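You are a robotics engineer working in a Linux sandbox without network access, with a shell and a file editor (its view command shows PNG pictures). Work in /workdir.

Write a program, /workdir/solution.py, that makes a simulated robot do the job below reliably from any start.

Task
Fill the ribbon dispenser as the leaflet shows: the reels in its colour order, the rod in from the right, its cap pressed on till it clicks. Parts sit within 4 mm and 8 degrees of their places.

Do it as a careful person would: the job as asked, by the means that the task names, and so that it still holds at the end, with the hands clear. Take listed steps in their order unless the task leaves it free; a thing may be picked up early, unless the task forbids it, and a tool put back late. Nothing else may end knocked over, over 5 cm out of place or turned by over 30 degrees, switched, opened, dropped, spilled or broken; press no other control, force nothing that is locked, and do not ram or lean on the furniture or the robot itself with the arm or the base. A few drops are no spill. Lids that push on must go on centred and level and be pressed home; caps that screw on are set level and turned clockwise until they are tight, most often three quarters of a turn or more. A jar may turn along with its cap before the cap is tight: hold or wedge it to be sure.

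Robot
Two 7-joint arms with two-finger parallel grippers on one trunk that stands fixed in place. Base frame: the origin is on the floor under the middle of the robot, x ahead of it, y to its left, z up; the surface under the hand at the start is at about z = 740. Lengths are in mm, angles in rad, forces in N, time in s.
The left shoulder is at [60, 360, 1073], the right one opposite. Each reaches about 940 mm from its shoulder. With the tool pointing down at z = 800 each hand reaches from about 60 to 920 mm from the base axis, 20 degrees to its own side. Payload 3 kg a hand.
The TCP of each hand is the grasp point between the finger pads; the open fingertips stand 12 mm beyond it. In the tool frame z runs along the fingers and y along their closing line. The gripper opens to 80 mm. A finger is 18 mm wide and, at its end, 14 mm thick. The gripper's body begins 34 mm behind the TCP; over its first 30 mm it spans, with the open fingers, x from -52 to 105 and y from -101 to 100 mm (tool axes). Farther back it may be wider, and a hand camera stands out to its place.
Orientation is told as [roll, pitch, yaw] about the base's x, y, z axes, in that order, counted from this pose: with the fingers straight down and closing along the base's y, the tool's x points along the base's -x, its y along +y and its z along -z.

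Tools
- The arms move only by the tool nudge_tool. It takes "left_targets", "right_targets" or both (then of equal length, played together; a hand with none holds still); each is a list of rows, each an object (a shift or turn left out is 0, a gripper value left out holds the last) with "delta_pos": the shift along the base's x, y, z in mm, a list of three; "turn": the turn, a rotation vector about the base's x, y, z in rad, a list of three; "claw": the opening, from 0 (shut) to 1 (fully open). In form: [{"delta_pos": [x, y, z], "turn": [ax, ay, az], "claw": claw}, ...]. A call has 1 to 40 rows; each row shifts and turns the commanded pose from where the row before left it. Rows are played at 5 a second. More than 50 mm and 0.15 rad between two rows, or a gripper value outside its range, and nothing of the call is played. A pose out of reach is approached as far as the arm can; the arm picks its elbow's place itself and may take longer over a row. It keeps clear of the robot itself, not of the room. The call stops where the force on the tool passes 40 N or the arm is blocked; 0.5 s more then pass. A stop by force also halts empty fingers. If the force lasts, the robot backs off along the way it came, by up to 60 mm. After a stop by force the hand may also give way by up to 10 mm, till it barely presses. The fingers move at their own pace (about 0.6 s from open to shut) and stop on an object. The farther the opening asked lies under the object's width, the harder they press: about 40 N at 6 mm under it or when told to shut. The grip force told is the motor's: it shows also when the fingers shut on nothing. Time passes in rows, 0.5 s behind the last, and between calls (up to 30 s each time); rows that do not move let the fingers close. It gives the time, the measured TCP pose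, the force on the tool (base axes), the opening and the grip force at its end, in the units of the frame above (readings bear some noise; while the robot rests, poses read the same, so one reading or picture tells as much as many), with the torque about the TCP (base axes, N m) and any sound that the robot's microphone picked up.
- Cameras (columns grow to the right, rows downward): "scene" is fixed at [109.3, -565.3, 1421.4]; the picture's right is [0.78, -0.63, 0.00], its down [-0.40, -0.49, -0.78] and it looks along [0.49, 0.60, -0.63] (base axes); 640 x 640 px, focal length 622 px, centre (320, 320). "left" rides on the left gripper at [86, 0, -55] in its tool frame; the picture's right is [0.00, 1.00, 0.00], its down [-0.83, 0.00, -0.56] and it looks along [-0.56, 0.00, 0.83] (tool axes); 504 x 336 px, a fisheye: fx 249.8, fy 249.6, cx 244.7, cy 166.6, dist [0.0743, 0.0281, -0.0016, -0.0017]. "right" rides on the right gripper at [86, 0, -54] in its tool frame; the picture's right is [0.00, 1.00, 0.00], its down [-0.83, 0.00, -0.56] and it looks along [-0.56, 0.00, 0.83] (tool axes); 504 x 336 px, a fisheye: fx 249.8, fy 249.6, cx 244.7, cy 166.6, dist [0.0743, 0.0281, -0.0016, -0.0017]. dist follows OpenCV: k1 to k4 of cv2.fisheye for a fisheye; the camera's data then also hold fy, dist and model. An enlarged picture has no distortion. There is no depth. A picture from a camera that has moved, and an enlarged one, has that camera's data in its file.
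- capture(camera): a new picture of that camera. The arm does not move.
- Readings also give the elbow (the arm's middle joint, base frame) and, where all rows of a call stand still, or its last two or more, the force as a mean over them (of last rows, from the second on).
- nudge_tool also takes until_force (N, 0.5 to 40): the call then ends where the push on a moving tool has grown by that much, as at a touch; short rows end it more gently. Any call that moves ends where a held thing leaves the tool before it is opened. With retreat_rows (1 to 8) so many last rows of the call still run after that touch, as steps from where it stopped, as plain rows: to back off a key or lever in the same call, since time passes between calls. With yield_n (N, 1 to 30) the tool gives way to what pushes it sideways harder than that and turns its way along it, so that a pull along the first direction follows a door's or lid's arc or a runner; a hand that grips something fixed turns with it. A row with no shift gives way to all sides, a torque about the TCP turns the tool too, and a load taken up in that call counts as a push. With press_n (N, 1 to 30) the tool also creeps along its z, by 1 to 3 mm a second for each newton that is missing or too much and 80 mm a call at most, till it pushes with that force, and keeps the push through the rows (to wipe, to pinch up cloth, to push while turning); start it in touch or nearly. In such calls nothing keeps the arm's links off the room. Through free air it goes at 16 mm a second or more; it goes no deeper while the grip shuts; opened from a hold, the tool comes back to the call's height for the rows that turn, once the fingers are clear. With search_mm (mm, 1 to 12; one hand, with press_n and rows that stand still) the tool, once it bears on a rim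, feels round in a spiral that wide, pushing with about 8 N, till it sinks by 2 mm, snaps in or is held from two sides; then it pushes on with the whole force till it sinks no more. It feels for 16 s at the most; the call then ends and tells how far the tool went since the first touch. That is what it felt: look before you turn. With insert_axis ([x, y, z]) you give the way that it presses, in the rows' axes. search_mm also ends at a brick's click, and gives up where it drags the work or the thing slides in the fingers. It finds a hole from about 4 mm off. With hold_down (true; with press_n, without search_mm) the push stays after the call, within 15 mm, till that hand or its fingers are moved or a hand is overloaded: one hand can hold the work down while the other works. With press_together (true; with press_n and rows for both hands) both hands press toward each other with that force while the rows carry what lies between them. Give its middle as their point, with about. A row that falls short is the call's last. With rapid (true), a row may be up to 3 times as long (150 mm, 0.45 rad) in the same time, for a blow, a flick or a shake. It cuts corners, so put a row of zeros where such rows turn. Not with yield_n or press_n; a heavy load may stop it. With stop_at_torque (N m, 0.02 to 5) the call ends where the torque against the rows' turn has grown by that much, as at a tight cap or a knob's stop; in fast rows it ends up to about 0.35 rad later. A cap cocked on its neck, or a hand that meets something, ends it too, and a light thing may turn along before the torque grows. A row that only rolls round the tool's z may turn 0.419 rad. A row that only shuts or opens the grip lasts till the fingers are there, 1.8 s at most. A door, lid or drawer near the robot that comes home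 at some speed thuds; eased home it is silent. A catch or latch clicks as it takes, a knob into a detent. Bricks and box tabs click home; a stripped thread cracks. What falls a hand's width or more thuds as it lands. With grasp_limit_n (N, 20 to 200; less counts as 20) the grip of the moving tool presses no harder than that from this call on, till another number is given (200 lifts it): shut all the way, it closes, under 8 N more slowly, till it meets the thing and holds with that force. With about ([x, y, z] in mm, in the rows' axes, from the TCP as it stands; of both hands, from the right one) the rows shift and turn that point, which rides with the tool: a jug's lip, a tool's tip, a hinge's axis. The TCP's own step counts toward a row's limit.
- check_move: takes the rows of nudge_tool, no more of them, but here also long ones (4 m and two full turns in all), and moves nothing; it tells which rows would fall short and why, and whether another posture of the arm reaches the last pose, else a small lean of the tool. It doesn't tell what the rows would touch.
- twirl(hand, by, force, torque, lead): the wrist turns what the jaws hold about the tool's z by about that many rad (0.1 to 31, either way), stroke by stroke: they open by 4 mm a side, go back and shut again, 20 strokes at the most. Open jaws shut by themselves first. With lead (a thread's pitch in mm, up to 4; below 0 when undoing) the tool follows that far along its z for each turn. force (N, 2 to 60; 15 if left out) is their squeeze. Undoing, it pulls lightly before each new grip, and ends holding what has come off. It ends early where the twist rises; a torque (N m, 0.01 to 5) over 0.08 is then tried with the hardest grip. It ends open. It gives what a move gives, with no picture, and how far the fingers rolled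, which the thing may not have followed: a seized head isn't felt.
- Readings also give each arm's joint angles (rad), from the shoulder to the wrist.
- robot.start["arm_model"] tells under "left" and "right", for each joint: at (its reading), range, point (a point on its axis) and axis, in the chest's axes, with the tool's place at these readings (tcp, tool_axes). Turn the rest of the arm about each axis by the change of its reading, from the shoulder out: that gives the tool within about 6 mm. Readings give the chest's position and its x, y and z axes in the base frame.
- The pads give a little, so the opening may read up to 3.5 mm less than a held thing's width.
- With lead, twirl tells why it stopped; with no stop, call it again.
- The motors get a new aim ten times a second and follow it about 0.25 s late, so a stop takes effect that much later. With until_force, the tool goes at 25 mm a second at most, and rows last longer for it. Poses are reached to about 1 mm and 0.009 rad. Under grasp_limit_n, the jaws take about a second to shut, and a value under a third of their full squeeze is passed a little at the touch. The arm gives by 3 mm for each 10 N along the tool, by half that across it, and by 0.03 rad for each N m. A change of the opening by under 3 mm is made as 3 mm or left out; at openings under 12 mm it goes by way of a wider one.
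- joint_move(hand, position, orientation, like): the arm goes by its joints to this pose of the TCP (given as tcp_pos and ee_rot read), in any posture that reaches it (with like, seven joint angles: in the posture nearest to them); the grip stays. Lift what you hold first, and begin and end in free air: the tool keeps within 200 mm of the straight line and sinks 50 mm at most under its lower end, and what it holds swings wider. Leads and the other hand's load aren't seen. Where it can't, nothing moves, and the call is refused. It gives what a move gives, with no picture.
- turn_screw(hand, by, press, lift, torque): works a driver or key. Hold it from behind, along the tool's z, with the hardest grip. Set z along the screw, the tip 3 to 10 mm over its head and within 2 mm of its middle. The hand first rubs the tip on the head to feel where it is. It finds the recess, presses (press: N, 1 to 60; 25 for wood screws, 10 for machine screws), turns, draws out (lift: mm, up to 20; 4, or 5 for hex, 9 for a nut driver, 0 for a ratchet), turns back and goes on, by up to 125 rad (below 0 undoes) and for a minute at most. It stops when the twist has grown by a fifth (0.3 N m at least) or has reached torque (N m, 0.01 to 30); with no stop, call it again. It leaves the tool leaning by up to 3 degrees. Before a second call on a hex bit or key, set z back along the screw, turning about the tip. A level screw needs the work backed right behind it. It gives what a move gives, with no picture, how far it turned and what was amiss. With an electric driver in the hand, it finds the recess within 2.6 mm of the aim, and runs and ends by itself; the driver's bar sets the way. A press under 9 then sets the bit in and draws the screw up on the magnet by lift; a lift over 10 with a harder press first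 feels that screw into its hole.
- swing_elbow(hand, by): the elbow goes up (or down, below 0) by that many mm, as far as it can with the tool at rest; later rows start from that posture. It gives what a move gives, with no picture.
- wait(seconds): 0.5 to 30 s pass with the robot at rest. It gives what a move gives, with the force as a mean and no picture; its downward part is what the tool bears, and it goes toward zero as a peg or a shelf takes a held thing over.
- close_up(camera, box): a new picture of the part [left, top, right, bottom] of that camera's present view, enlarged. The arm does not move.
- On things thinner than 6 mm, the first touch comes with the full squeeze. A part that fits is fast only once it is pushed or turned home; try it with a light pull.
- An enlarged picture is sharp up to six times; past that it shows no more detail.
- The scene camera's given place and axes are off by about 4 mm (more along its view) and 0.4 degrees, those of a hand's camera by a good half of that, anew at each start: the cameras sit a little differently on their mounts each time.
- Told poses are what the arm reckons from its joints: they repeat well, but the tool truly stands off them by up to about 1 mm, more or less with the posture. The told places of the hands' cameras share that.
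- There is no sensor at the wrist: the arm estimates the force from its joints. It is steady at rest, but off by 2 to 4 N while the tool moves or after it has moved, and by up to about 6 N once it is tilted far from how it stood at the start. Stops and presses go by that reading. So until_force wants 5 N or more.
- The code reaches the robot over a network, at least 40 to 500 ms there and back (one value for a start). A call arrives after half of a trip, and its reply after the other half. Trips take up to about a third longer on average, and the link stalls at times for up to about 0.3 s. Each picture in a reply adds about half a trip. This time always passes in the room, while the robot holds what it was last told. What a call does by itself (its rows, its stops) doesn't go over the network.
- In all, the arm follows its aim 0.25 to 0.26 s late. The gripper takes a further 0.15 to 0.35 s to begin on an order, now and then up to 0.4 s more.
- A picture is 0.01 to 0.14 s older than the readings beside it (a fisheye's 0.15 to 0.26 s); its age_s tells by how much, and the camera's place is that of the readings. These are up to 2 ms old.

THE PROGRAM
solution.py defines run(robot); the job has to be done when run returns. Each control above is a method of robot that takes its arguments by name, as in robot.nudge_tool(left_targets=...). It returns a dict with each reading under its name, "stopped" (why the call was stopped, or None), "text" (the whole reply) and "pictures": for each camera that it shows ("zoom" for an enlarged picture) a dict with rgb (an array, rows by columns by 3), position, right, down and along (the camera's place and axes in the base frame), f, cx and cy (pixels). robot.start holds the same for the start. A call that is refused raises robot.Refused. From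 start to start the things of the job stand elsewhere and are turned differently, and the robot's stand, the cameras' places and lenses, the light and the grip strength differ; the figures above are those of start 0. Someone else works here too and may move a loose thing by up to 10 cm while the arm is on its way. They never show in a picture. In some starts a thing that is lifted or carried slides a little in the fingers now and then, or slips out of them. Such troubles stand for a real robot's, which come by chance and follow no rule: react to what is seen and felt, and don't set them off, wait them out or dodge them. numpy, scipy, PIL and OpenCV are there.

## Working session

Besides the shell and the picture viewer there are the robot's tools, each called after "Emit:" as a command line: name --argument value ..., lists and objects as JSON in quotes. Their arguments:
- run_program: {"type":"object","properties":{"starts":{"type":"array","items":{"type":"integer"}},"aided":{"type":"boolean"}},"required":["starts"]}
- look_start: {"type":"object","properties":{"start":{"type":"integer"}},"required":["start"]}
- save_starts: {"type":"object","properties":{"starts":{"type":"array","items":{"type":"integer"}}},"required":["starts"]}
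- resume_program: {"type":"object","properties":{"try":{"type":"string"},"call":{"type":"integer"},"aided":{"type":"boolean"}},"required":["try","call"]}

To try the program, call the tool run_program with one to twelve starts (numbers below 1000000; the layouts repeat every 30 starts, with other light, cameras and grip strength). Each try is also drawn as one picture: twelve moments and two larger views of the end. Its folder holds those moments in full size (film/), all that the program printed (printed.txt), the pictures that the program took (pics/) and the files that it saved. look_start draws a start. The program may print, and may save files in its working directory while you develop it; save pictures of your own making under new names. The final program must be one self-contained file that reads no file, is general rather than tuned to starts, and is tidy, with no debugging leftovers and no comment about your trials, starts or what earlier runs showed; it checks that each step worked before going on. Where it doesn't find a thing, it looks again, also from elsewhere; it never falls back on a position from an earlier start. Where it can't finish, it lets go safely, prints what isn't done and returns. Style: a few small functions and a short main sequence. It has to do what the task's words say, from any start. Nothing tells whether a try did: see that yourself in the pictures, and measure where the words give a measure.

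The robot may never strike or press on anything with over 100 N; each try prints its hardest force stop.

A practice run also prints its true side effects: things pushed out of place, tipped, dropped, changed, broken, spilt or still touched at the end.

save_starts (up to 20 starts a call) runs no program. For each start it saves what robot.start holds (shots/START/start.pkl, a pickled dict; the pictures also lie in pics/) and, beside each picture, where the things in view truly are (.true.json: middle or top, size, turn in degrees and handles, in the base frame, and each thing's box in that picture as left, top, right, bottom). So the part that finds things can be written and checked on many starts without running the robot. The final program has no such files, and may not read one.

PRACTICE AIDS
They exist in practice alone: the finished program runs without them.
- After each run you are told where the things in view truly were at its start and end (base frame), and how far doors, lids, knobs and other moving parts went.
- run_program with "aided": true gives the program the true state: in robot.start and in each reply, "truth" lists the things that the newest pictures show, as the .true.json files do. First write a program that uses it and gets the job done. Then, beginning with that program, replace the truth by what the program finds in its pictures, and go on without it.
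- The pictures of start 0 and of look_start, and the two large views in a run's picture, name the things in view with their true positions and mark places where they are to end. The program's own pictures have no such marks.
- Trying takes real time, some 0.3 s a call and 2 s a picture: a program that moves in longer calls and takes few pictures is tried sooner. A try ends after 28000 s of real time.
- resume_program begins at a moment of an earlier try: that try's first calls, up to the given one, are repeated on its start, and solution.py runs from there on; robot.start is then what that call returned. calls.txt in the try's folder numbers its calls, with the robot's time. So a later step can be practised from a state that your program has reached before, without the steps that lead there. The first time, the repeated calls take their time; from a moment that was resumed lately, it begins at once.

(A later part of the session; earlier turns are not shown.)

```bash
cd /workdir && cat src/p1.py src/p2.py
```

```text
"""Fills the ribbon dispenser: dividers, reels in the leaflet's order, rod, cap.

Lengths are in mm and angles in degrees; a pose is a 4 x 4 matrix in the base frame.
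Things are found by fitting their edges to the pictures of the hands' cameras.
"""
from contextlib import suppress
from itertools import chain, islice, permutations, product

import cv2
import numpy as np
from numpy.linalg import inv, norm
from scipy.ndimage import gaussian_filter1d, grey_dilation, map_coordinates
from scipy.optimize import least_squares
from scipy.spatial import ConvexHull
from scipy.spatial.transform import Rotation


# ---------------------------------------------------------------- geometry

def frame(x=0, y=0, z=0, yaw=0, tilt=0, roll=0):
    pose = np.eye(4)
    pose[:3, :3] = Rotation.from_euler('xyz', [roll, tilt, yaw], degrees=True).as_matrix()
    pose[:3, 3] = x, y, z
    return pose


def figures(pose):
    """The six numbers from which frame makes this pose."""
    turns = np.arctan2(pose[1, 0], pose[0, 0]), -np.arcsin(np.clip(pose[2, 0], -1, 1)), np.arctan2(*pose[2, 1:3])
    return np.r_[pose[:3, 3], np.degrees(turns)]


def steps(start, end, pace):
    """Poses on the way from start to end, at most pace mm and a sixth as many degrees apart."""
    a, b = figures(start), figures(end)
    count = 1 + int(max(norm(b[:3] - a[:3]), 6 * norm(b[3:] - a[3:])) / pace)
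    return [frame(*values) for values in np.linspace(a, b, count + 1)[1:]]


def carried(pose, points):
    return np.asarray(points, float) @ pose[:3, :3].T + pose[:3, 3]


def unit(vectors):
    return vectors / (norm(vectors, axis=-1, keepdims=True) + 1e-9)


def nudged(pose, step, axes=np.eye(3)):
    """The pose shifted by step[:3] and turned about its origin by step[3:], in these axes."""
    result = pose.copy()
    result[:3, 3] += axes @ step[:3]
    if len(step) > 3:
        result[:3, :3] = Rotation.from_rotvec(axes @ step[3:], degrees=True).as_matrix() @ pose[:3, :3]
    return result


def aligned(pose, axis):
    """The pose turned the shortest way so that its y axis lies along this one."""
    normal = np.cross(pose[:3, 1], axis)
    return nudged(pose, np.r_[0, 0, 0, unit(normal) * np.degrees(np.arctan2(norm(normal), pose[:3, 1] @ axis))])


def levelled(pose):
    """The pose with its y axis made exactly upright or level, if it nearly is."""
    axis = unit(pose[:3, 1] * ((0, 0, 1) if abs(pose[2, 1]) > .7 else (1, 1, 0)))
    return aligned(pose, axis) if axis @ pose[:3, 1] > .99 else pose


def block(xs, ys, zs):
    return np.array(list(product(xs, ys, zs)), float)


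def lathed(*profile):
    """Corners of a round piece about the y axis, from (y, radius) pairs."""
    turns = np.radians(np.arange(0, 360, 10))
    return np.array([(1.003 * r * np.cos(t), y, 1.003 * r * np.sin(t)) for y, r in profile for t in turns])


def ring(y, radius, facing, z=0):
    """Edge points of a hole or a printed circle on a face that looks along y."""
    turns = np.radians(np.arange(0, 360, 20))
    normal = (0, facing, 0)
    return [((radius * np.cos(t), y, z + radius * np.sin(t)), (-radius * np.sin(t) / 3, 0, radius * np.cos(t) / 3),
             normal, normal) for t in turns]


class Shape:
    """A union of convex pieces, with points along its edges and the two face normals at each."""

    def __init__(self, pieces, rings=(), spacing=4, least=1, grain=3):
        hulls = [ConvexHull(corners) for corners in pieces]
        self.planes = [np.unique(hull.equations.round(5), axis=0) for hull in hulls]
        rows = list(rings)
        for index, hull in enumerate(hulls):
            others = self.planes[:index] + self.planes[index + 1:]
            rows += [row for row in self.edges(hull, spacing, least)
                     if not any((p[:, :3] @ row[0] + p[:, 3]).max() < .05 for p in others)]
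        self.points, self.strokes, self.first, self.second = np.array(rows, float).transpose(1, 0, 2)
        self.sharp = (self.first * self.second).sum(1) < .85
        self.sharp[:len(rings)] = True
        self.pieces, self.corners, self.grain = pieces, np.vstack(pieces), grain
        self.middle = (self.corners.min(0) + self.corners.max(0)) / 2
        self.radius = norm(self.corners - self.middle, axis=1).max()

    @staticmethod
    def edges(hull, spacing, least):
        for i, neighbours in enumerate(hull.neighbors):
            for j in neighbours[neighbours > i]:
                first, second = hull.equations[[i, j], :3]
                if first @ second < .9999:
                    a, b = hull.points[np.intersect1d(hull.simplices[i], hull.simplices[j])]
                    count = max(least, round(norm(b - a) / spacing))
                    for k in range(count):
                        yield a + (b - a) * (k + .5) / count, (b - a) / count, first, second

    def distance(self, points):
        """How far points (in the shape's frame) are outside it; below 0 inside."""
        return np.min([(points @ p[:, :3].T + p[:, 3]).max(-1) for p in self.planes], axis=0)

    def hides(self, points, eye, margin):
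        """Which points the shape, grown by margin, hides from the eye (all in its frame)."""
        hidden = np.zeros(len(points), bool)
        for planes in self.planes:
            start = points @ planes[:, :3].T + planes[:, 3] - margin
            slope = (eye - points) @ planes[:, :3].T + 1e-9
            enter = np.where(slope < 0, -start / slope, 0).max(1)
            hidden |= np.maximum(enter, 0) < np.where(slope > 0, -start / slope, 1).min(1)
        return hidden

    def seen_from(self, eye):
        """Indices of the edge points that show from the eye, and which of them are outline."""
        rays = eye - self.points
        first, second = (self.first * rays).sum(1) > 0, (self.second * rays).sum(1) > 0
        shown = np.flatnonzero((first != second) | (first & second & self.sharp))
        shown = shown[~self.hides(self.points[shown], eye, -.1)]
        return shown, (first != second)[shown]


def apart(shape, pose, other):
    """How far the shape at one pose sticks out of itself at the other."""
    return shape.distance(carried(inv(other) @ pose, shape.corners)).max()


def clear(bodies, others, margin):
    """Whether all (shape, pose) pairs of one list keep this far from those of the other."""
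    for (a, here), (b, there) in product(bodies, others):
        between = inv(there) @ here
        if b.distance(carried(between, a.middle)) < a.radius + margin and min(
                b.distance(carried(between, a.points)).min(), a.distance(carried(inv(between), b.points)).min()) < margin:
            return False
    return True


# ---------------------------------------------------------------- the kit and the hand
# Each part's y axis is the rod's direction when it sits in the box, whose origin is under its floor.

TABLE_HEIGHT, MAT_HEIGHT = 740, 748
SLOTS = 41.25, 13.75, -13.75, -41.25
BAYS = 55, 27.5, 0, -27.5, -55
WALL, AXLE = 75.1, 34

BOX = Shape([block((-37, 37), (s * (WALL - 8), s * WALL), (0, 54)) for s in (1, -1)]
            + [block(xs, (8 - WALL, WALL - 8), (0, z)) for xs, z in (((-37, -29), 26), ((-29, 29), 6), ((29, 37), 42))],
            [row for s in (1, -1) for row in ring(s * WALL, 5, s, AXLE) + ring(s * (WALL - 8), 5, -s, AXLE)], 6, grain=5)
DIVIDER = Shape([np.vstack([block((-x, x), (-2.04, 2.04), (z,))
                            for x, z in ((30.5, -23.5), (32, -22), (32, 14.7), (24, 23.5))])],
                ring(2, 6, 1, 4.5) + ring(-2, 6, -1, 4.5), least=5)
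REEL = Shape([lathed((-10, 28), (-8.5, 28)), lathed((-8.5, 26.3), (8.5, 26.3)), lathed((8.5, 28), (10, 28))],
             [row for s in (1, -1) for r in (6.8, 12) for row in ring(10 * s, r, s)])
ROD = Shape([lathed((-9, 8), (-6, 11), (7, 11), (9, 9)), lathed((9, 4), (167, 4), (171, 2))], spacing=6)
CAP = Shape([lathed((-9, 11), (6, 11), (9, 8))], ring(-9, 4, -1))
RAILS = Shape([block((-25, 25), (-7, 7), (-23.5, -11.5))])
STANDS = Shape([block((-9, 9), (y - 4, y + 4), (-16, 1)) for y in (24, 145)])
LEAN = frame(tilt=31)
LEAFLET = Shape([np.vstack([carried(LEAN, block((0,), (-210, 210), (3, 312))), block((185,), (-200, 200), (0,))])],
                spacing=12, grain=9)
BANDS = [carried(LEAN, block((0,), np.arange(-3, 4) - 85 - 20.7 * k, np.arange(40, 65, 3))) for k in range(5)]

# A hand's frame has its origin at the TCP; with the fingers straight down its axes are the base's.
FINGERS = [Shape([np.vstack([block((-9, 9), (0, 14 * s), (-12, 8)), block((-11, 11), (4 * s, 27 * s), (34,))])])
           for s in (1, -1)]
PALM = Shape([np.vstack([block((-15, 15), (-102, 102), (34,)), block((-30, 30), (-102, 102), (100,))])], spacing=10)
WRIST = Shape([block((28, 50.5), (-14, 14), (41.5, 90)), block((-105, -68), (-16, 16), (50, 90)),
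               block((-55, 55), (-75, 75), (100, 240))], spacing=10)


def hand_bodies(hand, gap):
    """The shapes of a hand with their poses; its own camera sees all but the last."""
    return [(FINGERS[0], hand @ frame(y=gap / 2)), (FINGERS[1], hand @ frame(y=-gap / 2)), (PALM, hand), (WRIST, hand)]


# ---------------------------------------------------------------- pictures

# Hue and its range, then the ranges of saturation and brightness, all relative to the grey mat.
TINTS = {'red': (-4, 14, .52, 1, .3, 9), 'yellow': (46, 8, .5, 1, .8, 9), 'green': (141, 35, .22, 1, .1, 9),
         'blue': (221, 22, .33, 1, .1, 9), 'pink': (-12, 24, .16, .5, .9, 9), 'wood': (32, 10, .24, .85, .6, 9),
         'white': (0, 180, 0, .27, 1.05, 9), 'black': (0, 180, 0, .35, 0, .75), 'grey': (0, 180, 0, .2, .5, 1.7),
         'glaring wood': (52, 16, .19, .42, 2, 9)}
COLOURS = 'red', 'yellow', 'green', 'blue', 'pink'
SIDES = np.array([np.cos(np.arange(8) * np.pi / 4), np.sin(np.arange(8) * np.pi / 4)])


def tinted(colours, name):
    """How well white-balanced colours fit a tint, from 0 to 1."""
    hue, spread, pale, rich, dark, bright = TINTS[name]
    row = np.float32(np.append(colours, (0, 0, 0))).reshape(1, -1, 3)
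    h, s, v = cv2.cvtColor(row, cv2.COLOR_RGB2HSV)[0, :-1].T
    misfit = [(abs((h - hue + 180) % 360 - 180) - spread) / 6, (pale - s) / .08, (s - rich) / .08,
              (dark - v) / .3, (v - bright) / .3]
    fit = (1 - np.clip(np.max(misfit, axis=0), 0, 1)).reshape(np.shape(colours)[:-1])
    return np.maximum(fit, tinted(colours, 'glaring wood')) if name == 'wood' else fit


def filled(inner, outer, name):
    """How well the colours just inside an outline fit a tint; glossy black shows best against those outside."""
    if name == 'black':
        return np.clip((1 - inner.mean(-1) / (outer.mean(-1) + .01)) / .25, 0, 1)
    return tinted(inner, name)


class View:
    """A picture with its camera's pose, the bodies of the hand that took it, and the mat's colour."""

    def __init__(self, picture, mount=np.eye(4), grey=100, bodies=()):
        self.lens, self.bodies = picture, list(bodies)
        self.told = np.eye(4)
        self.told[:3] = np.column_stack([picture[key] for key in ('right', 'down', 'along', 'position')])
        self.told[:3, :3] = Rotation.from_matrix(self.told[:3, :3]).as_matrix()
        self.camera = self.told @ mount
        self.eye = self.camera[:3, 3]
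        self.image = cv2.GaussianBlur(np.float32(picture['rgb'] / grey), (0, 0), .6)

    def pixels(self, points):
        lens, local = self.lens, (points - self.eye) @ self.camera[:3, :3]
        flat = local[..., :2] / np.maximum(local[..., 2:], 1)
        if lens.get('model') == 'fisheye':
            radius = norm(flat, axis=-1, keepdims=True) + 1e-9
            theta = np.arctan(radius)
            flat = flat * theta * np.polyval([*lens['dist'][::-1], 1], theta ** 2) / radius
        return flat * (lens['f'], lens.get('fy', lens['f'])) + (lens['cx'] - .5, lens['cy'] - .5)

    def inside(self, pixels, border=3):
        return ((pixels > border) & (pixels < np.subtract(self.image.shape[1::-1], border + 1))).all(-1)

    def colours(self, pixels):
        count = pixels.size // 2
        rows = np.resize(np.float32(pixels), (count // 256 + 1, 256, 2))
        colours = cv2.remap(self.image, rows, None, cv2.INTER_LINEAR, borderMode=cv2.BORDER_REPLICATE)
        return colours.reshape(-1, 3)[:count].reshape(*pixels.shape[:-1], 3)

    def shows(self, points, bodies=()):
        """Which points are in the picture and hidden neither by the hand nor by these bodies."""
        shown = self.inside(self.pixels(points))
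        for shape, pose in [*self.bodies, *bodies]:
            back = inv(pose)
            shown[shown] = ~shape.hides(carried(back, points[shown]), carried(back, self.eye), 1)
        return shown

    def free_of(self, bodies):
        """A map of the picture that is 0 at its border, on the hand and on these bodies, else 1."""
        free = np.pad(np.ones(np.subtract(self.image.shape[:2], 4), np.uint8), 2)
        for shape, pose in [*self.bodies, *bodies]:
            for corners in shape.pieces:
                points = carried(pose, corners)
                points = points[(points - self.eye) @ self.camera[:3, 2] > 10]
                if len(points):
                    cv2.fillConvexPoly(free, cv2.convexHull(np.int32(self.pixels(points))), 0)
        return cv2.erode(free, np.ones((3, 3)))


class Edges:
    """The edge points of a shape at a pose that a view shows, with their normals in the picture."""

    def __init__(self, view, shape, tint, pose, bodies=(), sketch=False):
        index, outline = shape.seen_from(carried(inv(pose), view.eye))
        if sketch:
            shown = outline & (np.cumsum(outline) % (1 + outline.sum() // 48) == 0)
        else:
            shown = view.shows(carried(pose, shape.points[index]), bodies)
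        index, self.outline, self.share = index[shown], outline[shown], shown.sum() / max(len(shown), 1)
        self.view, self.tint, self.local = view, tint, shape.points[index]
        self.usable = self.outline.sum() >= 8
        points = carried(pose, self.local)
        self.pixels = view.pixels(points)
        strokes = view.pixels(points + .1 * shape.strokes[index] @ pose[:3, :3].T) - self.pixels
        self.along, self.lengths = unit(strokes), norm(strokes, axis=1) + 1e-6
        outward = view.pixels(points + .1 * (shape.first + shape.second)[index] @ pose[:3, :3].T) - self.pixels
        normals = self.along[:, ::-1] * (1, -1)
        self.normals = normals * np.where((normals * outward).sum(1) < 0, -1, 1)[:, None]
        self.scale = view.lens['f'] / norm(carried(pose, shape.middle) - view.eye)
        self.side = max(2, round(shape.grain * self.scale / 4))

    def scan(self, reach):
        """Every half pixel along each normal: the offset, the colour's slope and how like the shape's edge it is."""
        offsets = np.arange(-np.ceil(reach) - self.side, np.ceil(reach) + self.side + .1, .5)
        line = self.pixels[:, None] + offsets[:, None] * self.normals[:, None]
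        colours = np.mean([self.view.colours(line + k * self.along[:, None]) for k in (-1.5, 0, 1.5)], axis=0)
        slope = norm(gaussian_filter1d(colours, 1.4, axis=1, order=1, mode='nearest'), axis=2)
        peaks = (slope >= np.roll(slope, 1, 1)) & (slope > np.roll(slope, -1, 1)) & (abs(offsets) <= reach)
        inner, outer = np.roll(colours, 2 * self.side, 1), np.roll(colours, -2 * self.side, 1)
        contrast = np.minimum(10 * slope, norm(inner - outer, axis=2)) / (colours.mean(2) + .3)
        fill = np.where(self.outline[:, None], .4 + .6 * filled(inner, outer, self.tint), .8)
        return offsets, slope, peaks * fill * contrast / (contrast + .12)

    def match(self, reach):
        """Pairs each point with the likeliest edge of the picture within reach pixels."""
        offsets, slope, likeness = self.scan(reach)
        rows, best = np.arange(len(slope)), np.argmax(likeness * np.exp(-(offsets / reach) ** 2), axis=1)
        before, here, after = (slope[rows, best + k] for k in (-1, 0, 1))
        self.offset = offsets[best] + np.clip((after - before) / np.maximum(2 * here - before - after, 1e-6), -1, 1) / 4
        self.found, self.strength = self.pixels + self.offset[:, None] * self.normals, likeness[rows, best]
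        return self

    def misfit(self, pose):
        return ((self.view.pixels(carried(pose, self.local)) - self.pixels) * self.normals).sum(1)

    def slopes(self, pose, axes):
        """How many pixels each point moves along its normal for each of the pose's six steps."""
        return np.array([self.misfit(nudged(pose, step, axes)) - self.misfit(pose) for step in np.eye(6) * .01]) / .01

    def quality(self):
        """From 0 to 1: how many points lie on an edge of the picture, with the tint inside the outline."""
        if not self.usable:
            return 0
        tolerance = max(.8, .3 * self.scale)
        self.match(2 * tolerance)
        support = np.minimum(self.strength / np.where(self.outline, .6, .35), 1) * np.exp(-.5 * (self.offset / tolerance) ** 2)
        inner, outer = (self.view.colours((self.pixels + k * self.side * self.normals)[self.outline]) for k in (-1.5, 1.5))
        return self.all_round(support) * (filled(inner, outer, self.tint).mean() * min(1, 3 * self.share)) ** .5

    def all_round(self, values):
        """A mean of the points' values that is low unless they are good on every side of the shape."""
        sides = np.maximum(self.normals @ SIDES, 0) ** 4 * self.lengths[:, None] / self.lengths.sum()
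        return np.exp(np.log((values @ sides + .002) / (sides.sum(0) + .005)).mean(-1))


def rough_step(edges, pose, spread, axes):
    """Searches the whole spread about the pose for the step that lays most points on edges."""
    slopes, random = edges.slopes(pose, axes), np.random.default_rng(0)
    sway = norm(slopes.T * spread, axis=1).mean()
    offsets, _, likeness = edges.scan(4 * sway + 2)
    steps = np.zeros((1, 6))
    for width in 1, .5, .25, .12, .06:
        blur = max(1, .3 * sway * width)
        near = np.exp(-.5 * (np.arange(-6 * blur, 6 * blur + 1) / 2 / blur) ** 2)
        field = grey_dilation(likeness, structure=near[None] - 1)
        steps = np.vstack([steps, random.choice(steps, 1200) + random.normal(size=(1200, 6)) * spread * width])
        columns = np.clip((steps @ slopes - offsets[0]) * 2 + .5, 0, len(offsets) - 1).astype(int)
        scores = field[np.arange(len(field)), columns].mean(1) - .004 * np.square(steps / spread).sum(1)
        steps = steps[np.argsort(-scores)[:40]]
    return steps[0]


def refine(view, shape, tint, pose, spread, bodies=(), axes=np.eye(3)):
    """Fits a shape's edges to the view, within about spread of pose; gives the pose and its quality."""
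    edges, prior = Edges(view, shape, tint, pose, bodies), np.diag(1 / np.square(spread))
    if not edges.usable:
        return pose, 0
    step = rough_step(edges, pose, np.array(spread), axes)
    for mm in 2.5, 1.5, 1, .7:
        here = nudged(pose, step, axes)
        edges = Edges(view, shape, tint, here, bodies)
        if not edges.usable:
            return pose, 0
        reach, slopes, change = max(1.5, mm * edges.scale), edges.slopes(here, axes), np.zeros(6)
        edges.match(reach)
        for _ in range(4):
            weighted = slopes * edges.strength ** 2 / (1 + (3 * (change @ slopes - edges.offset) / reach) ** 2)
            weighted *= 300 / len(edges.offset)
            change = np.linalg.solve(weighted @ slopes.T + prior, weighted @ edges.offset - prior @ step)
        step = step + change
    pose = nudged(pose, step, axes)
    return pose, Edges(view, shape, tint, pose, bodies).quality()


def looked_up(free, pixels):
    return free[tuple(np.clip(np.int32(pixels[..., 1 - k] + .5), 0, free.shape[k] - 1) for k in (0, 1))] > 0


def outline_scores(view, free, shape, tint, pose, shifts):
    """For each shift of the pose, how well the tint fills the shape's outline and ends there."""
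    edges = Edges(view, shape, tint, pose, sketch=True)
    pixels = view.pixels(shifts[:, None] + carried(pose, edges.local))
    across = edges.normals * shape.grain * edges.scale * .9
    inner, outer = view.colours(pixels - across), view.colours(pixels + across)
    contrast = np.clip(norm(inner - outer, axis=2) / (norm(inner + outer, axis=2) + .3) / .18, 0, 1)
    return edges.all_round(np.where(looked_up(free, pixels), filled(inner, outer, tint) * contrast, .2))


def distinct(shape, poses, grains):
    """The first six poses of a shape that differ by so many of its grains."""
    kept = []
    for pose in poses:
        if len(kept) < 6 and all(apart(shape, pose, other) > grains * shape.grain for other in kept):
            kept.append(pose)
    return kept


def guesses(view, free, shape, tint, rest, spots):
    """The likeliest poses of a shape on one of the spots, in a rest given as roll, height and range of yaw."""
    (roll, height, span), square, found = rest, block((-1, 0, 1), (-1, 0, 1), (0,)), []
    places, rim = spots + (0, 0, height), .47 * np.ptp(shape.corners, axis=0) * (span <= 60 and not roll)
    around = view.pixels(places[:, None] + np.vstack([square * min(15, shape.radius / 3), square * rim]))
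    places = places[(looked_up(free, around) * tinted(view.colours(around), tint)).sum(1) > 1.5]
    cells = np.unique(places[:, :2] // (20 * shape.grain), axis=0, return_inverse=True)[1].ravel()
    yaws = np.linspace(-span / 2, span / 2, 1 + 2 * int(span * shape.radius / shape.grain / 240))
    for cell, yaw in product(np.unique(cells), yaws):
        middle = places[cells == cell].mean(0)
        pose, shifts = frame(*middle, yaw, roll=roll) @ frame(*-shape.middle), places[cells == cell] - middle
        scores = outline_scores(view, free, shape, tint, pose, shifts)
        found += [(scores[k], pose, shifts[k]) for k in np.flatnonzero(scores > max(.2, .7 * scores.max()))]
    found.sort(key=lambda item: -item[0])
    return distinct(shape, [nudged(pose, shift) for _, pose, shift in found[:300]], 2.5)


def carved(views, bodies, mat, tint, grid):
    """For each point of the grid, how surely it has the tint in all views that show it; below 0 within the bodies."""
    fill, telling = np.ones(len(grid)), np.zeros(len(grid))
    for view in views:
        shown, pixels, rays = view.shows(grid, bodies), view.pixels(grid), grid - view.eye
        fill[shown] = np.minimum(fill, tinted(view.colours(pixels), tint))[shown]
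        against_mat = mat.distance(grid + rays * (MAT_HEIGHT - grid[:, 2:]) / rays[:, 2:]) < -8
        telling += shown & against_mat & looked_up(view.free_of([body for body in bodies if body[0] is not BOX]), pixels)
    fill *= np.interp(telling, (0, 3), (.3, 1))
    for shape, pose in bodies:
        fill[shape.distance(carried(inv(pose), grid)) < -1.5] = -1
    return fill


def tumbles(views, bodies, mat, shape, tint, near):
    """The likeliest poses, turned any way, at which a shape near a point fills the space that has its tint."""
    corner, counts, random = np.r_[near[:2] - 110, MAT_HEIGHT], (74, 74, 32), np.random.default_rng(0)
    cells = block(*map(range, counts))
    fill = carved(views, bodies, mat, tint, corner + 3 * cells)
    rim = np.flatnonzero((shape.first * shape.second).sum(1) < .85)
    rim = rim[::1 + len(rim) // 70]
    probes = np.vstack([shape.points[rim] - shape.middle + mm * unit(shape.first + shape.second)[rim] for mm in (-2.5, 6)])

    def scores(states):
        points = Rotation.from_rotvec(states[:, 3:], degrees=True).as_matrix() @ probes.T + states[:, :3, None]
        inner, outer = np.hsplit(map_coordinates(fill.reshape(counts), points.swapaxes(0, 1) / 3, order=1), 2)
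        return inner.mean(1) - .7 * np.maximum(outer, 0).mean(1)

    states = np.c_[3 * random.choice(cells[np.argsort(-fill)[:max(100, (fill > .6).sum())]], 30000),
                   Rotation.random(30000, random).as_rotvec(degrees=True)]
    for width, count in zip(np.geomspace(6, .7, 40), np.geomspace(400, 60, 40).astype(int)):
        states = states[np.argsort(-scores(states))[:count]]
        tries = states + random.normal(size=(20, count, 6)) * width * (1, 1, 1, 2, 2, 2) * (np.arange(20) > 0)[:, None, None]
        states = tries[scores(tries.reshape(-1, 6)).reshape(20, -1).argmax(0), np.arange(count)]
    return distinct(shape, [nudged(frame(*corner), state) @ frame(*-shape.middle) for state in states], 1.5)


def mount_from(sightings):
    """The camera's pose on its mount under which the box stands still and level in all (view, box pose) pairs."""
    start = frame(*sightings[0][1][:2, 3], MAT_HEIGHT, figures(sightings[0][1])[3])

    def misfits(step):
        mount, box = nudged(np.eye(4), step[:6]), nudged(start, step[6:])
        errors = [inv(box) @ view.told @ mount @ inv(view.camera) @ seen for view, seen in sightings]
        return np.concatenate([step / (3, 3, 4, .3, .3, .3, 99, 99, .5, .1, .1, 99)] + [
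            np.r_[e[:3, 3] / .4, Rotation.from_matrix(e[:3, :3]).as_rotvec(degrees=True) / .2] for e in errors])
    return nudged(np.eye(4), least_squares(misfits, np.zeros(12), loss='soft_l1').x[:6])


def mat_in(views):
    """The space over the mat: a column on the rectangle round the largest grey patch at its height."""
    grid = block(np.arange(150, 1050, 5), np.arange(-650, 650, 5), (MAT_HEIGHT,))
    shown = np.array([view.shows(grid) for view in views])
    grey = shown * np.array([tinted(view.colours(view.pixels(grid)), 'grey') for view in views])
    mask = np.uint8(grey.sum(0) > .6 * shown.sum(0)).reshape(180, -1)
    mask = cv2.morphologyEx(cv2.morphologyEx(mask, cv2.MORPH_OPEN, np.ones((5, 5))), cv2.MORPH_CLOSE, np.ones((1, 27)))
    labels = cv2.connectedComponents(mask)[1].ravel()
    patch = grid[labels == np.bincount(labels[labels > 0]).argmax()]
    corners = cv2.boxPoints(cv2.minAreaRect(np.float32(patch[:, :2])))
    return Shape([np.array([(x, y, z) for x, y in corners for z in (0, 2000)])], spacing=2000)
```

```bash
cd /workdir && cat src/p3.py src/p4.py
```

```text
# ---------------------------------------------------------------- the arms

class Mishap(Exception):
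    """A step went otherwise than planned."""


STILL = {'delta_pos': [0, 0, 0]}


class Arm:
    """One arm with its gripper and camera, and the part that it holds."""

    def __init__(self, robot, name, side):
        self.robot, self.name, self.side = robot, name, side
        self.mount, self.grey, self.held, self.held_gap, self.clicked = np.eye(4), 100, None, 0, False
        self.home = frame(520, 400 * side, 1020)
        self.read(robot.start)
        self.first_view, self.first_pose = View(robot.start['pictures'][name]), self.pose

    def read(self, reply):
        self.pose = frame(*reply[self.name + '_tcp_pos'], *np.degrees(reply[self.name + '_ee_rot'][::-1]))
        self.gap, self.force = reply[self.name + '_finger_gap'], np.array(reply[self.name + '_contact_force'])
        self.twist = reply[self.name + '_joint angles'][2]
        self.clicked |= any(sound in reply.get('text', '') for sound in ('snap', 'click'))
        if self.held and self.gap < max(1.5, self.held_gap - 8):
            part, self.held = self.held, None
            part.place(part.pose, known=False)
            raise Mishap(f'the {part.name} slipped from the fingers')

    def strain(self, hand):
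        """How awkward a pose of the hand is for this arm; infinite if it is out of its range or off its side."""
        (yaw, tilt, roll), wrist = figures(hand)[3:], carried(hand, (0, 0, 210))
        reach = norm(wrist - (60, 360 * self.side, 1073))
        inward = self.side * (self.home[1, 3] - np.array([hand[1, 3], wrist[1]]))
        if not (340 < reach < 800 and -135 < yaw * self.side < 110 and -45 < tilt < 70 and abs(roll) < 38
                and -110 < inward.min() and inward.max() < 530):
            return np.inf
        return ((reach - 560) / 170) ** 4 + (yaw / 60) ** 2 + (tilt / 40) ** 2 + (roll / 5) ** 2

    def rows(self, poses, pace):
        """Rows that lead through the poses, with a short rest at each."""
        rows, last = [], self.pose
        for end in poses:
            for pose in steps(last, end, pace):
                turn = Rotation.from_matrix(pose[:3, :3] @ last[:3, :3].T).as_rotvec()
                rows.append({'delta_pos': (pose - last)[:3, 3].tolist(), 'turn': turn.tolist()})
                last = pose
            rows.append(STILL)
        return rows

    def reaches(self, *poses):
        reply = self.robot.check_move(**{self.name + '_targets': self.rows(poses, 150)})
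        return not reply.get(self.name + ' hand would fall short')

    def play(self, rows, **options):
        for first in range(0, len(rows), 40):
            reply = self.robot.nudge_tool(**{self.name + '_targets': rows[first:first + 40]}, **options)
            self.read(reply)
            if reply['stopped']:
                break
        return reply

    def move(self, *poses, pace=35):
        stopped = self.play(self.rows(poses, pace) + [STILL])['stopped']
        if stopped or apart(FINGERS[0], self.pose, poses[-1]) > 6:
            raise Mishap(stopped or f'the {self.name} hand fell short')

    def go_home(self):
        """Rises and swings home joint by joint, which also brings a strayed elbow back over the shoulder."""
        self.move(frame(z=max(0, self.home[2, 3] - self.pose[2, 3])) @ self.pose)
        self.read(self.robot.joint_move(hand=self.name, position=self.home[:3, 3].tolist(), orientation=[0, 0, 0],
                                        like=[0, 0, 0, 2.3, 0, .9, 0]))

    def aim(self, hand, point=(0, 0, 0)):
        """Makes a short move that brings a point of the hand's frame exactly to its place."""
        self.move(hand, pace=10)
        for _ in range(3):
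            error = carried(hand, point) - carried(self.pose, point)
            if norm(error) < .5:
                break
            self.move(nudged(self.pose, .7 * error))

    def feel(self, hand, pace, force=8):
        """Moves slowly to a pose, or up to a touch; tells how far is left."""
        reply = self.play(self.rows([hand], pace), until_force=force)
        return norm((hand - self.pose)[:3, 3]) if reply['stopped'] else 0

    def open(self, gap):
        self.play([{'claw': gap / 80}, STILL, STILL])

    def look(self, points=None):
        """The camera's whole view, or a close-up of these points."""
        if points is None:
            picture = self.robot.capture(camera=self.name)['pictures'][self.name]
        else:
            size = np.array(self.first_view.image.shape[1::-1])
            pixels = np.clip(self.pixels(points), 0, size)
            half = np.clip(.6 * np.ptp(pixels, axis=0).max() + 12, 42, size.min() / 2)
            middle = np.clip((pixels.min(0) + pixels.max(0)) / 2, half, size - half)
            box = [round(value) for value in (*(middle - half), *(middle + half))]
            picture = self.robot.close_up(camera=self.name, box=box)['pictures']['zoom']
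        return View(picture, self.mount, self.grey, hand_bodies(self.pose, self.gap)[:-1])

    def pixels(self, points):
        return self.first_view.pixels(carried(self.first_pose @ inv(self.pose), points))

    def sees(self, point):
        """Whether a point is near the camera and well inside its view."""
        return (norm(point - self.pose[:3, 3]) < 150
                and (abs(self.pixels(point) - (250, 150)) < (130, 110)).all())


# ---------------------------------------------------------------- the parts and their grips

class Part:
    """A thing with its believed pose, which may ride with an arm or with the box.

    rests: how it can lie, as (roll, height of its middle, range of yaw); wobble: how far it may tilt from that.
    turns: the turns that leave it looking the same.
    grips, tips: poses of the hand in its frame that can put it into the box, or tip it upright.
    """

    def __init__(self, name, shape, tint, rests, wobble=.1, turns=(), grips=(), tips=()):
        self.name, self.shape, self.tint, self.rests, self.wobble = name, shape, tint, rests, wobble
        self.turns, self.grips, self.tips, self.handled, self.fast = turns, grips, tips, False, False
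        self.place(frame(600, 0, MAT_HEIGHT), known=False)

    def place(self, pose, carrier=None, known=True):
        self.carrier, self.known = carrier, known
        self.local = inv(carrier.pose) @ pose if carrier else pose

    def correct(self, pose):
        """Takes over a measured pose, but for the turns that no picture shows."""
        if not self.turns:
            return self.place(frame(*figures(pose)[:4]))
        pose = min((pose @ turn for turn in self.turns), key=lambda turned: norm(turned - self.pose))
        if len(self.turns) > 2:
            pose = nudged(aligned(self.pose, pose[:3, 1]), (pose - self.pose)[:3, 3])
        self.place(pose, self.carrier)

    @property
    def pose(self):
        return self.carrier.pose @ self.local if self.carrier else self.local

    @property
    def middle(self):
        return carried(self.pose, self.shape.middle)

    def pinches(self):
        """Grips along each of its axes, from all round, deep and shallow: to move it however it lies."""
        for axis, spin, flip, depth in product((frame(), frame(yaw=90), frame(roll=90)), SPINS, FLIPS, (33, 16, 8)):
            x, y, z = carried(inv(axis @ spin), self.shape.points).T
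            reached = z > z.max() - depth
            grip = axis @ spin @ frame(x[reached].mean(), 0, z.max() + 12 - depth) @ flip
            padded = reached & (abs(x - x[reached].mean()) < 8) & (z < z.max() + 18 - depth)
            if padded.any() and min(y[padded].max(), -y[padded].min()) > self.width(grip) / 2 - .5 < 36:
                yield grip

    def width(self, grip):
        return np.ptp(self.shape.corners @ grip[:3, 1])


FLIPS = np.eye(4), frame(yaw=180)
SPINS = [frame(tilt=spin) for spin in range(0, 360, 15)]
ROD_GRIP = frame(y=-8, z=2, yaw=-90, tilt=45)


def new_divider():
    return Part('divider', DIVIDER, 'wood', [(0, 23.5, 180), (90, 2, 360)], 2, FLIPS,
                [frame(z=19.5, tilt=tilt) for tilt in (0, -15, 15, -25)], [frame(y=13.5, z=3, yaw=90, tilt=62)])


def new_reel(colour):
    return Part(colour + ' reel', REEL, colour, [(0, 28, 180), (90, 10, 0)], 6, [a @ b for a in FLIPS for b in SPINS],
                [frame(tilt=tilt) @ frame(z=28) for tilt in (0, -20, 15)], [frame(y=6.5, z=1, yaw=90, tilt=62)])


def new_rod():
    return Part('rod', ROD, 'wood', [(0, 13, 360)], 2, SPINS, [ROD_GRIP])


def new_cap():
    return Part('cap', CAP, 'black', [(0, 11, 360), (90, 9, 0), (-90, 9, 0)], 10, SPINS,
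                [frame(y=7.5, yaw=90, tilt=61), frame(y=7.5, z=3, yaw=90, tilt=45)],
                [frame(y=-15, z=5, yaw=-90, tilt=50)])


# ---------------------------------------------------------------- the bench: room to move, and finding things

HOVER = frame(z=60)
SIGHT, WIDE_SIGHT = frame(25, 0, 110), frame(-5, 0, 160)
STATIONS = [frame(x, side * y, 205) for x, y in ((-130, 130), (65, 200), (-130, 380), (65, 420)) for side in (1, -1)]
ALL_ROUND = (-75, -25), (-40, -5), (0, -25), (0, 20), (40, -5), (75, -25)
POSSIBLE, LIKELY, SURE = .33, .57, .72


def cheapest(options):
    """The (cost, ...) options of finite cost without their costs, the cheapest first."""
    return [option[1:] for option in sorted(options, key=lambda option: option[0]) if option[0] < np.inf]


class Bench:
    """What is known of the things on the table, and the means to look at them."""

    def __init__(self, robot):
        self.robot, self.arms = robot, [Arm(robot, 'left', 1), Arm(robot, 'right', -1)]
        self.box = Part('dispenser', BOX, 'white', [(0, 27, 60)])
        self.leaflet = Part('leaflet', LEAFLET, 'white', [(0, LEAFLET.middle[2] + TABLE_HEIGHT - MAT_HEIGHT, 50)])
        self.dividers, self.rod, self.cap = [new_divider() for _ in SLOTS], new_rod(), new_cap()
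        self.reels = {colour: new_reel(colour) for colour in COLOURS}
        self.parts = [self.box, self.leaflet, *self.dividers, *self.reels.values(), self.rod, self.cap]
        self.holders, self.active = [], self.arms[0]
        self.mat = Shape([block((350, 900), (-350, 350), (0, 2000))], spacing=2000)

    def other(self, arm):
        return self.arms[arm is self.arms[0]]

    def bodies(self, but=None):
        """All known things as (shape, pose), but for one and what it carries."""
        return self.holders + [(part.shape, part.pose) for part in self.parts
                               if part.known and (but is None or but not in (part, part.carrier))]

    def sunk(self, bodies):
        """How far the bodies reach under the box's floor, the mat or the table."""
        points = np.vstack([carried(pose, shape.corners) for shape, pose in bodies])
        in_box = (abs(carried(inv(self.box.pose), points)[:, :2]) < (37, WALL)).all(1)
        return (np.where(self.mat.distance(points) < 5, MAT_HEIGHT, TABLE_HEIGHT) + 6 * in_box - points[:, 2]).max()

    def travel(self, arm, hand):
        """Goes up, over at the lowest height that is clear, and on to the pose; a load is carried low."""
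        others = self.bodies(arm.held) + hand_bodies(self.other(arm).pose, self.other(arm).gap)
        for height in max(arm.pose[2, 3], 0 if arm.held else hand[2, 3]) + np.arange(0, 300, 12):
            up, over = (frame(z=height - pose[2, 3]) @ pose for pose in (arm.pose, hand))
            way = (hand_bodies(pose, arm.gap) + ([(arm.held.shape, pose @ arm.held.local)] if arm.held else [])
                   for pose in [up, *steps(up, over, 25)])
            if all(self.sunk(bodies) < -18 and clear(bodies, others, 10) for bodies in way):
                return arm.move(up, over, hand)
        raise Mishap(f'the {arm.name} hand has no free way')

    def use(self, arm):
        """Sends the other arm out of the way."""
        self.active, other = arm, self.other(arm)
        if norm(other.pose - other.home) > 20:
            other.go_home()
        if abs(arm.twist) > .7:
            arm.go_home()

    def visit(self, hands):
        """Takes an arm to one after another of these poses that is free, the easiest first."""
        options = [(arm.strain(hand) + norm(arm.pose - hand) / 200 + 2 * (arm is not self.active), arm, hand)
                   for arm in self.arms for hand in hands]
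        for arm, hand in cheapest(options):
            if clear(hand_bodies(hand, arm.gap), self.bodies(), 20):
                self.use(arm)
                if arm.reaches(hand):
                    self.travel(arm, hand)
                    yield arm

    def match(self, view, part, pose, width):
        spread = width, width, 3, part.wobble, part.wobble, min(10, 60 * width / part.shape.radius)
        load = [(inner.shape, pose @ inner.local) for inner in self.parts if inner.carrier is part]
        return refine(view, part.shape, part.tint, pose, spread, self.bodies(part) + load)

    def likenesses(self, view, part, margin, within=np.inf):
        """(pose, quality) of what looks like the part, up to margin off the mat and within this of its last place."""
        step = 1.4 * part.shape.grain
        spots = block(np.arange(250, 1100, step), np.arange(-650, 650, step), (MAT_HEIGHT,))
        spots = spots[(self.mat.distance(spots) < margin) & (norm((spots - part.middle)[:, :2], axis=1) < within)]
        spots[self.mat.distance(spots) > 5, 2] = TABLE_HEIGHT
        free = view.free_of(self.bodies(part))
        fits = [self.match(view, part, pose, part.shape.grain)
                for rest in part.rests for pose in guesses(view, free, part.shape, part.tint, rest, spots)]
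        return sorted((fit for fit in fits if fit[1] > POSSIBLE and clear([(part.shape, fit[0])], self.bodies(part), -4)),
                      key=lambda fit: -fit[1])

    def watch(self, arm, part):
        """Measures a part anew in a close-up from where the arm is; tells whether it was there."""
        view = arm.look(carried(part.pose, part.shape.corners))
        pose, quality = self.match(view, part, part.pose, 3)
        fits = [(pose, quality + (.25 if part.carrier else .15 * part.known))]
        if fits[0][1] < .9 + .1 * (not part.known) and not part.carrier:
            fits += self.likenesses(view, part, np.inf, 30)
        pose, quality = max(fits, key=lambda fit: fit[1])
        if quality > SURE:
            part.correct(pose)
        return quality > SURE

    def inspect(self, part):
        """Looks closely for a part where it is believed to be, from up to three sides."""
        if self.active.sees(part.middle) and self.watch(self.active, part):
            return True
        hands = [frame(*part.middle, yaw, tilt) @ SIGHT for yaw in (0, 45, -45, 90, -90) for tilt in (0, -25)]
        return any(self.watch(arm, part) for arm in islice(self.visit(hands), 3 if part.known else 2))

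    def overviews(self, near):
        """Whole views from where the arm is and then from all over the table, the nearest first."""
        yield self.active.look()
        for hand in sorted((self.box.pose @ station for station in STATIONS), key=lambda pose: norm(pose[:3, 3] - near)):
            for arm in islice(self.visit([hand]), 1):
                yield arm.look()

    def find_fallen(self, part):
        """Looks from all round at the place where a part has fallen; tells whether it lies there, however turned."""
        self.inspect(self.box)
        hands = [frame(*part.middle[:2], MAT_HEIGHT + 25, *turn) @ WIDE_SIGHT for turn in ALL_ROUND]
        views = [arm.look() for hand in hands for arm in islice(self.visit([hand]), 1)]
        fits, bodies = [], self.bodies(part)
        for pose in [part.pose, *tumbles(views, bodies, self.mat, part.shape, part.tint, part.middle)] if views else []:
            for view, width in zip(2 * views, np.geomspace(3, .5, 2 * len(views))):
                pose = refine(view, part.shape, part.tint, pose, width * np.array((1, 1, 1, 2, 2, 2)), bodies)[0]
            fits.append((pose, np.mean([Edges(view, part.shape, part.tint, pose, bodies).quality() for view in views])))
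        pose, quality = max(fits, key=lambda fit: fit[1], default=(None, 0))
        if quality > .42:
            part.place(pose)
        return quality > LIKELY or quality > .42 and self.inspect(part)

    def search(self, part, views, margin):
        """Looks closely at what resembles a part in the views; tells whether it is found."""
        last = part.pose
        for view in views:
            for pose, _ in self.likenesses(view, part, margin)[:2]:
                part.place(pose, known=False)
                if self.inspect(part):
                    return True
                part.place(last, known=False)
        return False

    def locate(self, part, views=()):
        """Confirms where a part is, or else searches for it: where it may have fallen, on the mat, on the table."""
        if part.known and self.inspect(part):
            return
        part.place(part.pose, known=False)
        if not (part.handled and self.find_fallen(part) or any(
                self.search(part, chain(views, self.overviews(part.middle)), margin)
                for margin in (-15 if part.tint in ('wood', 'white') else 150, 500))):
            raise Mishap(f'the {part.name} cannot be found')


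# ---------------------------------------------------------------- getting to know the bench

def calibrate(bench, arm):
    """Learns from views of the box how the arm's camera sits and how it shows the mat's grey."""
    box, sightings = bench.box, []
    bench.use(arm)
    for yaw, tilt in (0, 0), (0, -20), (0, 20), (70, 10), (-70, 10), (-60, -15), (60, -15), (0, -35):
        hand = box.pose @ frame(z=30, yaw=yaw, tilt=tilt) @ SIGHT
        if len(sightings) < 5 and arm.strain(hand) < np.inf and arm.reaches(hand):
            bench.travel(arm, hand)
            if not sightings:
                view, mat = arm.look(), carried(box.pose, block(np.arange(-75, -45, 3), np.arange(-60, 60, 3), (0,)))
                arm.grey = arm.grey * np.median(view.colours(view.pixels(mat)), axis=0)
            view = arm.look(carried(box.pose, BOX.corners))
            pose, quality = refine(view, BOX, 'white', box.pose, (5, 5, 5, 1, 1, 2))
            if quality > LIKELY:
                sightings.append((view, pose))
    if len(sightings) < 3:
        raise Mishap('the dispenser is not where it was seen')
    arm.mount = mount_from(sightings)
    view, pose = sightings[-1]
    box.place(frame(*(view.told @ arm.mount @ inv(view.camera) @ pose)[:2, 3], MAT_HEIGHT, figures(pose)[3]))


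def read_order(bench):
    """The reels' colours from left to right, as the leaflet's view from above shows them."""
    leaflet = bench.leaflet
    for arm in bench.visit([bench.box.pose @ frame(x, y, 230, tilt=-30) for x in (-60, -120) for y in (0, -60, 60)]):
        fits = bench.likenesses(arm.look(), leaflet, 400)
        if not fits or fits[0][1] < LIKELY:
            continue
        leaflet.place(fits[0][0])
        view = arm.look(carried(leaflet.pose, np.vstack(BANDS)))
        options = []
        for shift in range(-12, 13, 2):
            colours = view.colours(view.pixels(carried(leaflet.pose @ frame(y=shift), BANDS)))
            shares = {colour: tinted(colours, colour).mean(1) for colour in COLOURS}
            options += [(min(shares[colour][k] for k, colour in enumerate(order)), order)
                        for order in permutations(COLOURS)]
        share, order = max(options)
        if share > .5:
            return order
    raise Mishap('the leaflet cannot be read')


def survey(bench):
    """Finds every thing and gives the order of the colours."""
    for arm in sorted(bench.arms, key=lambda arm: arm.side * arm.pose[1, 3]):
        bench.travel(arm, frame(420, 200 * arm.side, 1000, tilt=-10))
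        pixels = arm.look().lens['rgb'][:200].reshape(-1, 3)
        arm.grey = np.percentile(pixels[np.ptp(pixels, axis=1) < .3 * pixels.max(1)], 40, axis=0)
    views = [arm.look() for arm in bench.arms]
    bench.mat = mat_in(views)
    bench.locate(bench.box, views)
    for arm in bench.arms:
        arm.home[1, 3] = bench.box.pose[1, 3] + 400 * arm.side
    for arm in bench.active, bench.other(bench.active):
        calibrate(bench, arm)
    order = read_order(bench)
    views = [arm.look() for station in STATIONS[:4] for arm in islice(bench.visit([bench.box.pose @ station]), 1)]
    bench.mat = mat_in(views)
    for part in bench.parts[2:]:
        bench.locate(part, views)
        if part in (*bench.dividers, bench.rod):
            bench.holders.append((STANDS if part is bench.rod else RAILS, part.pose))
    return order
```

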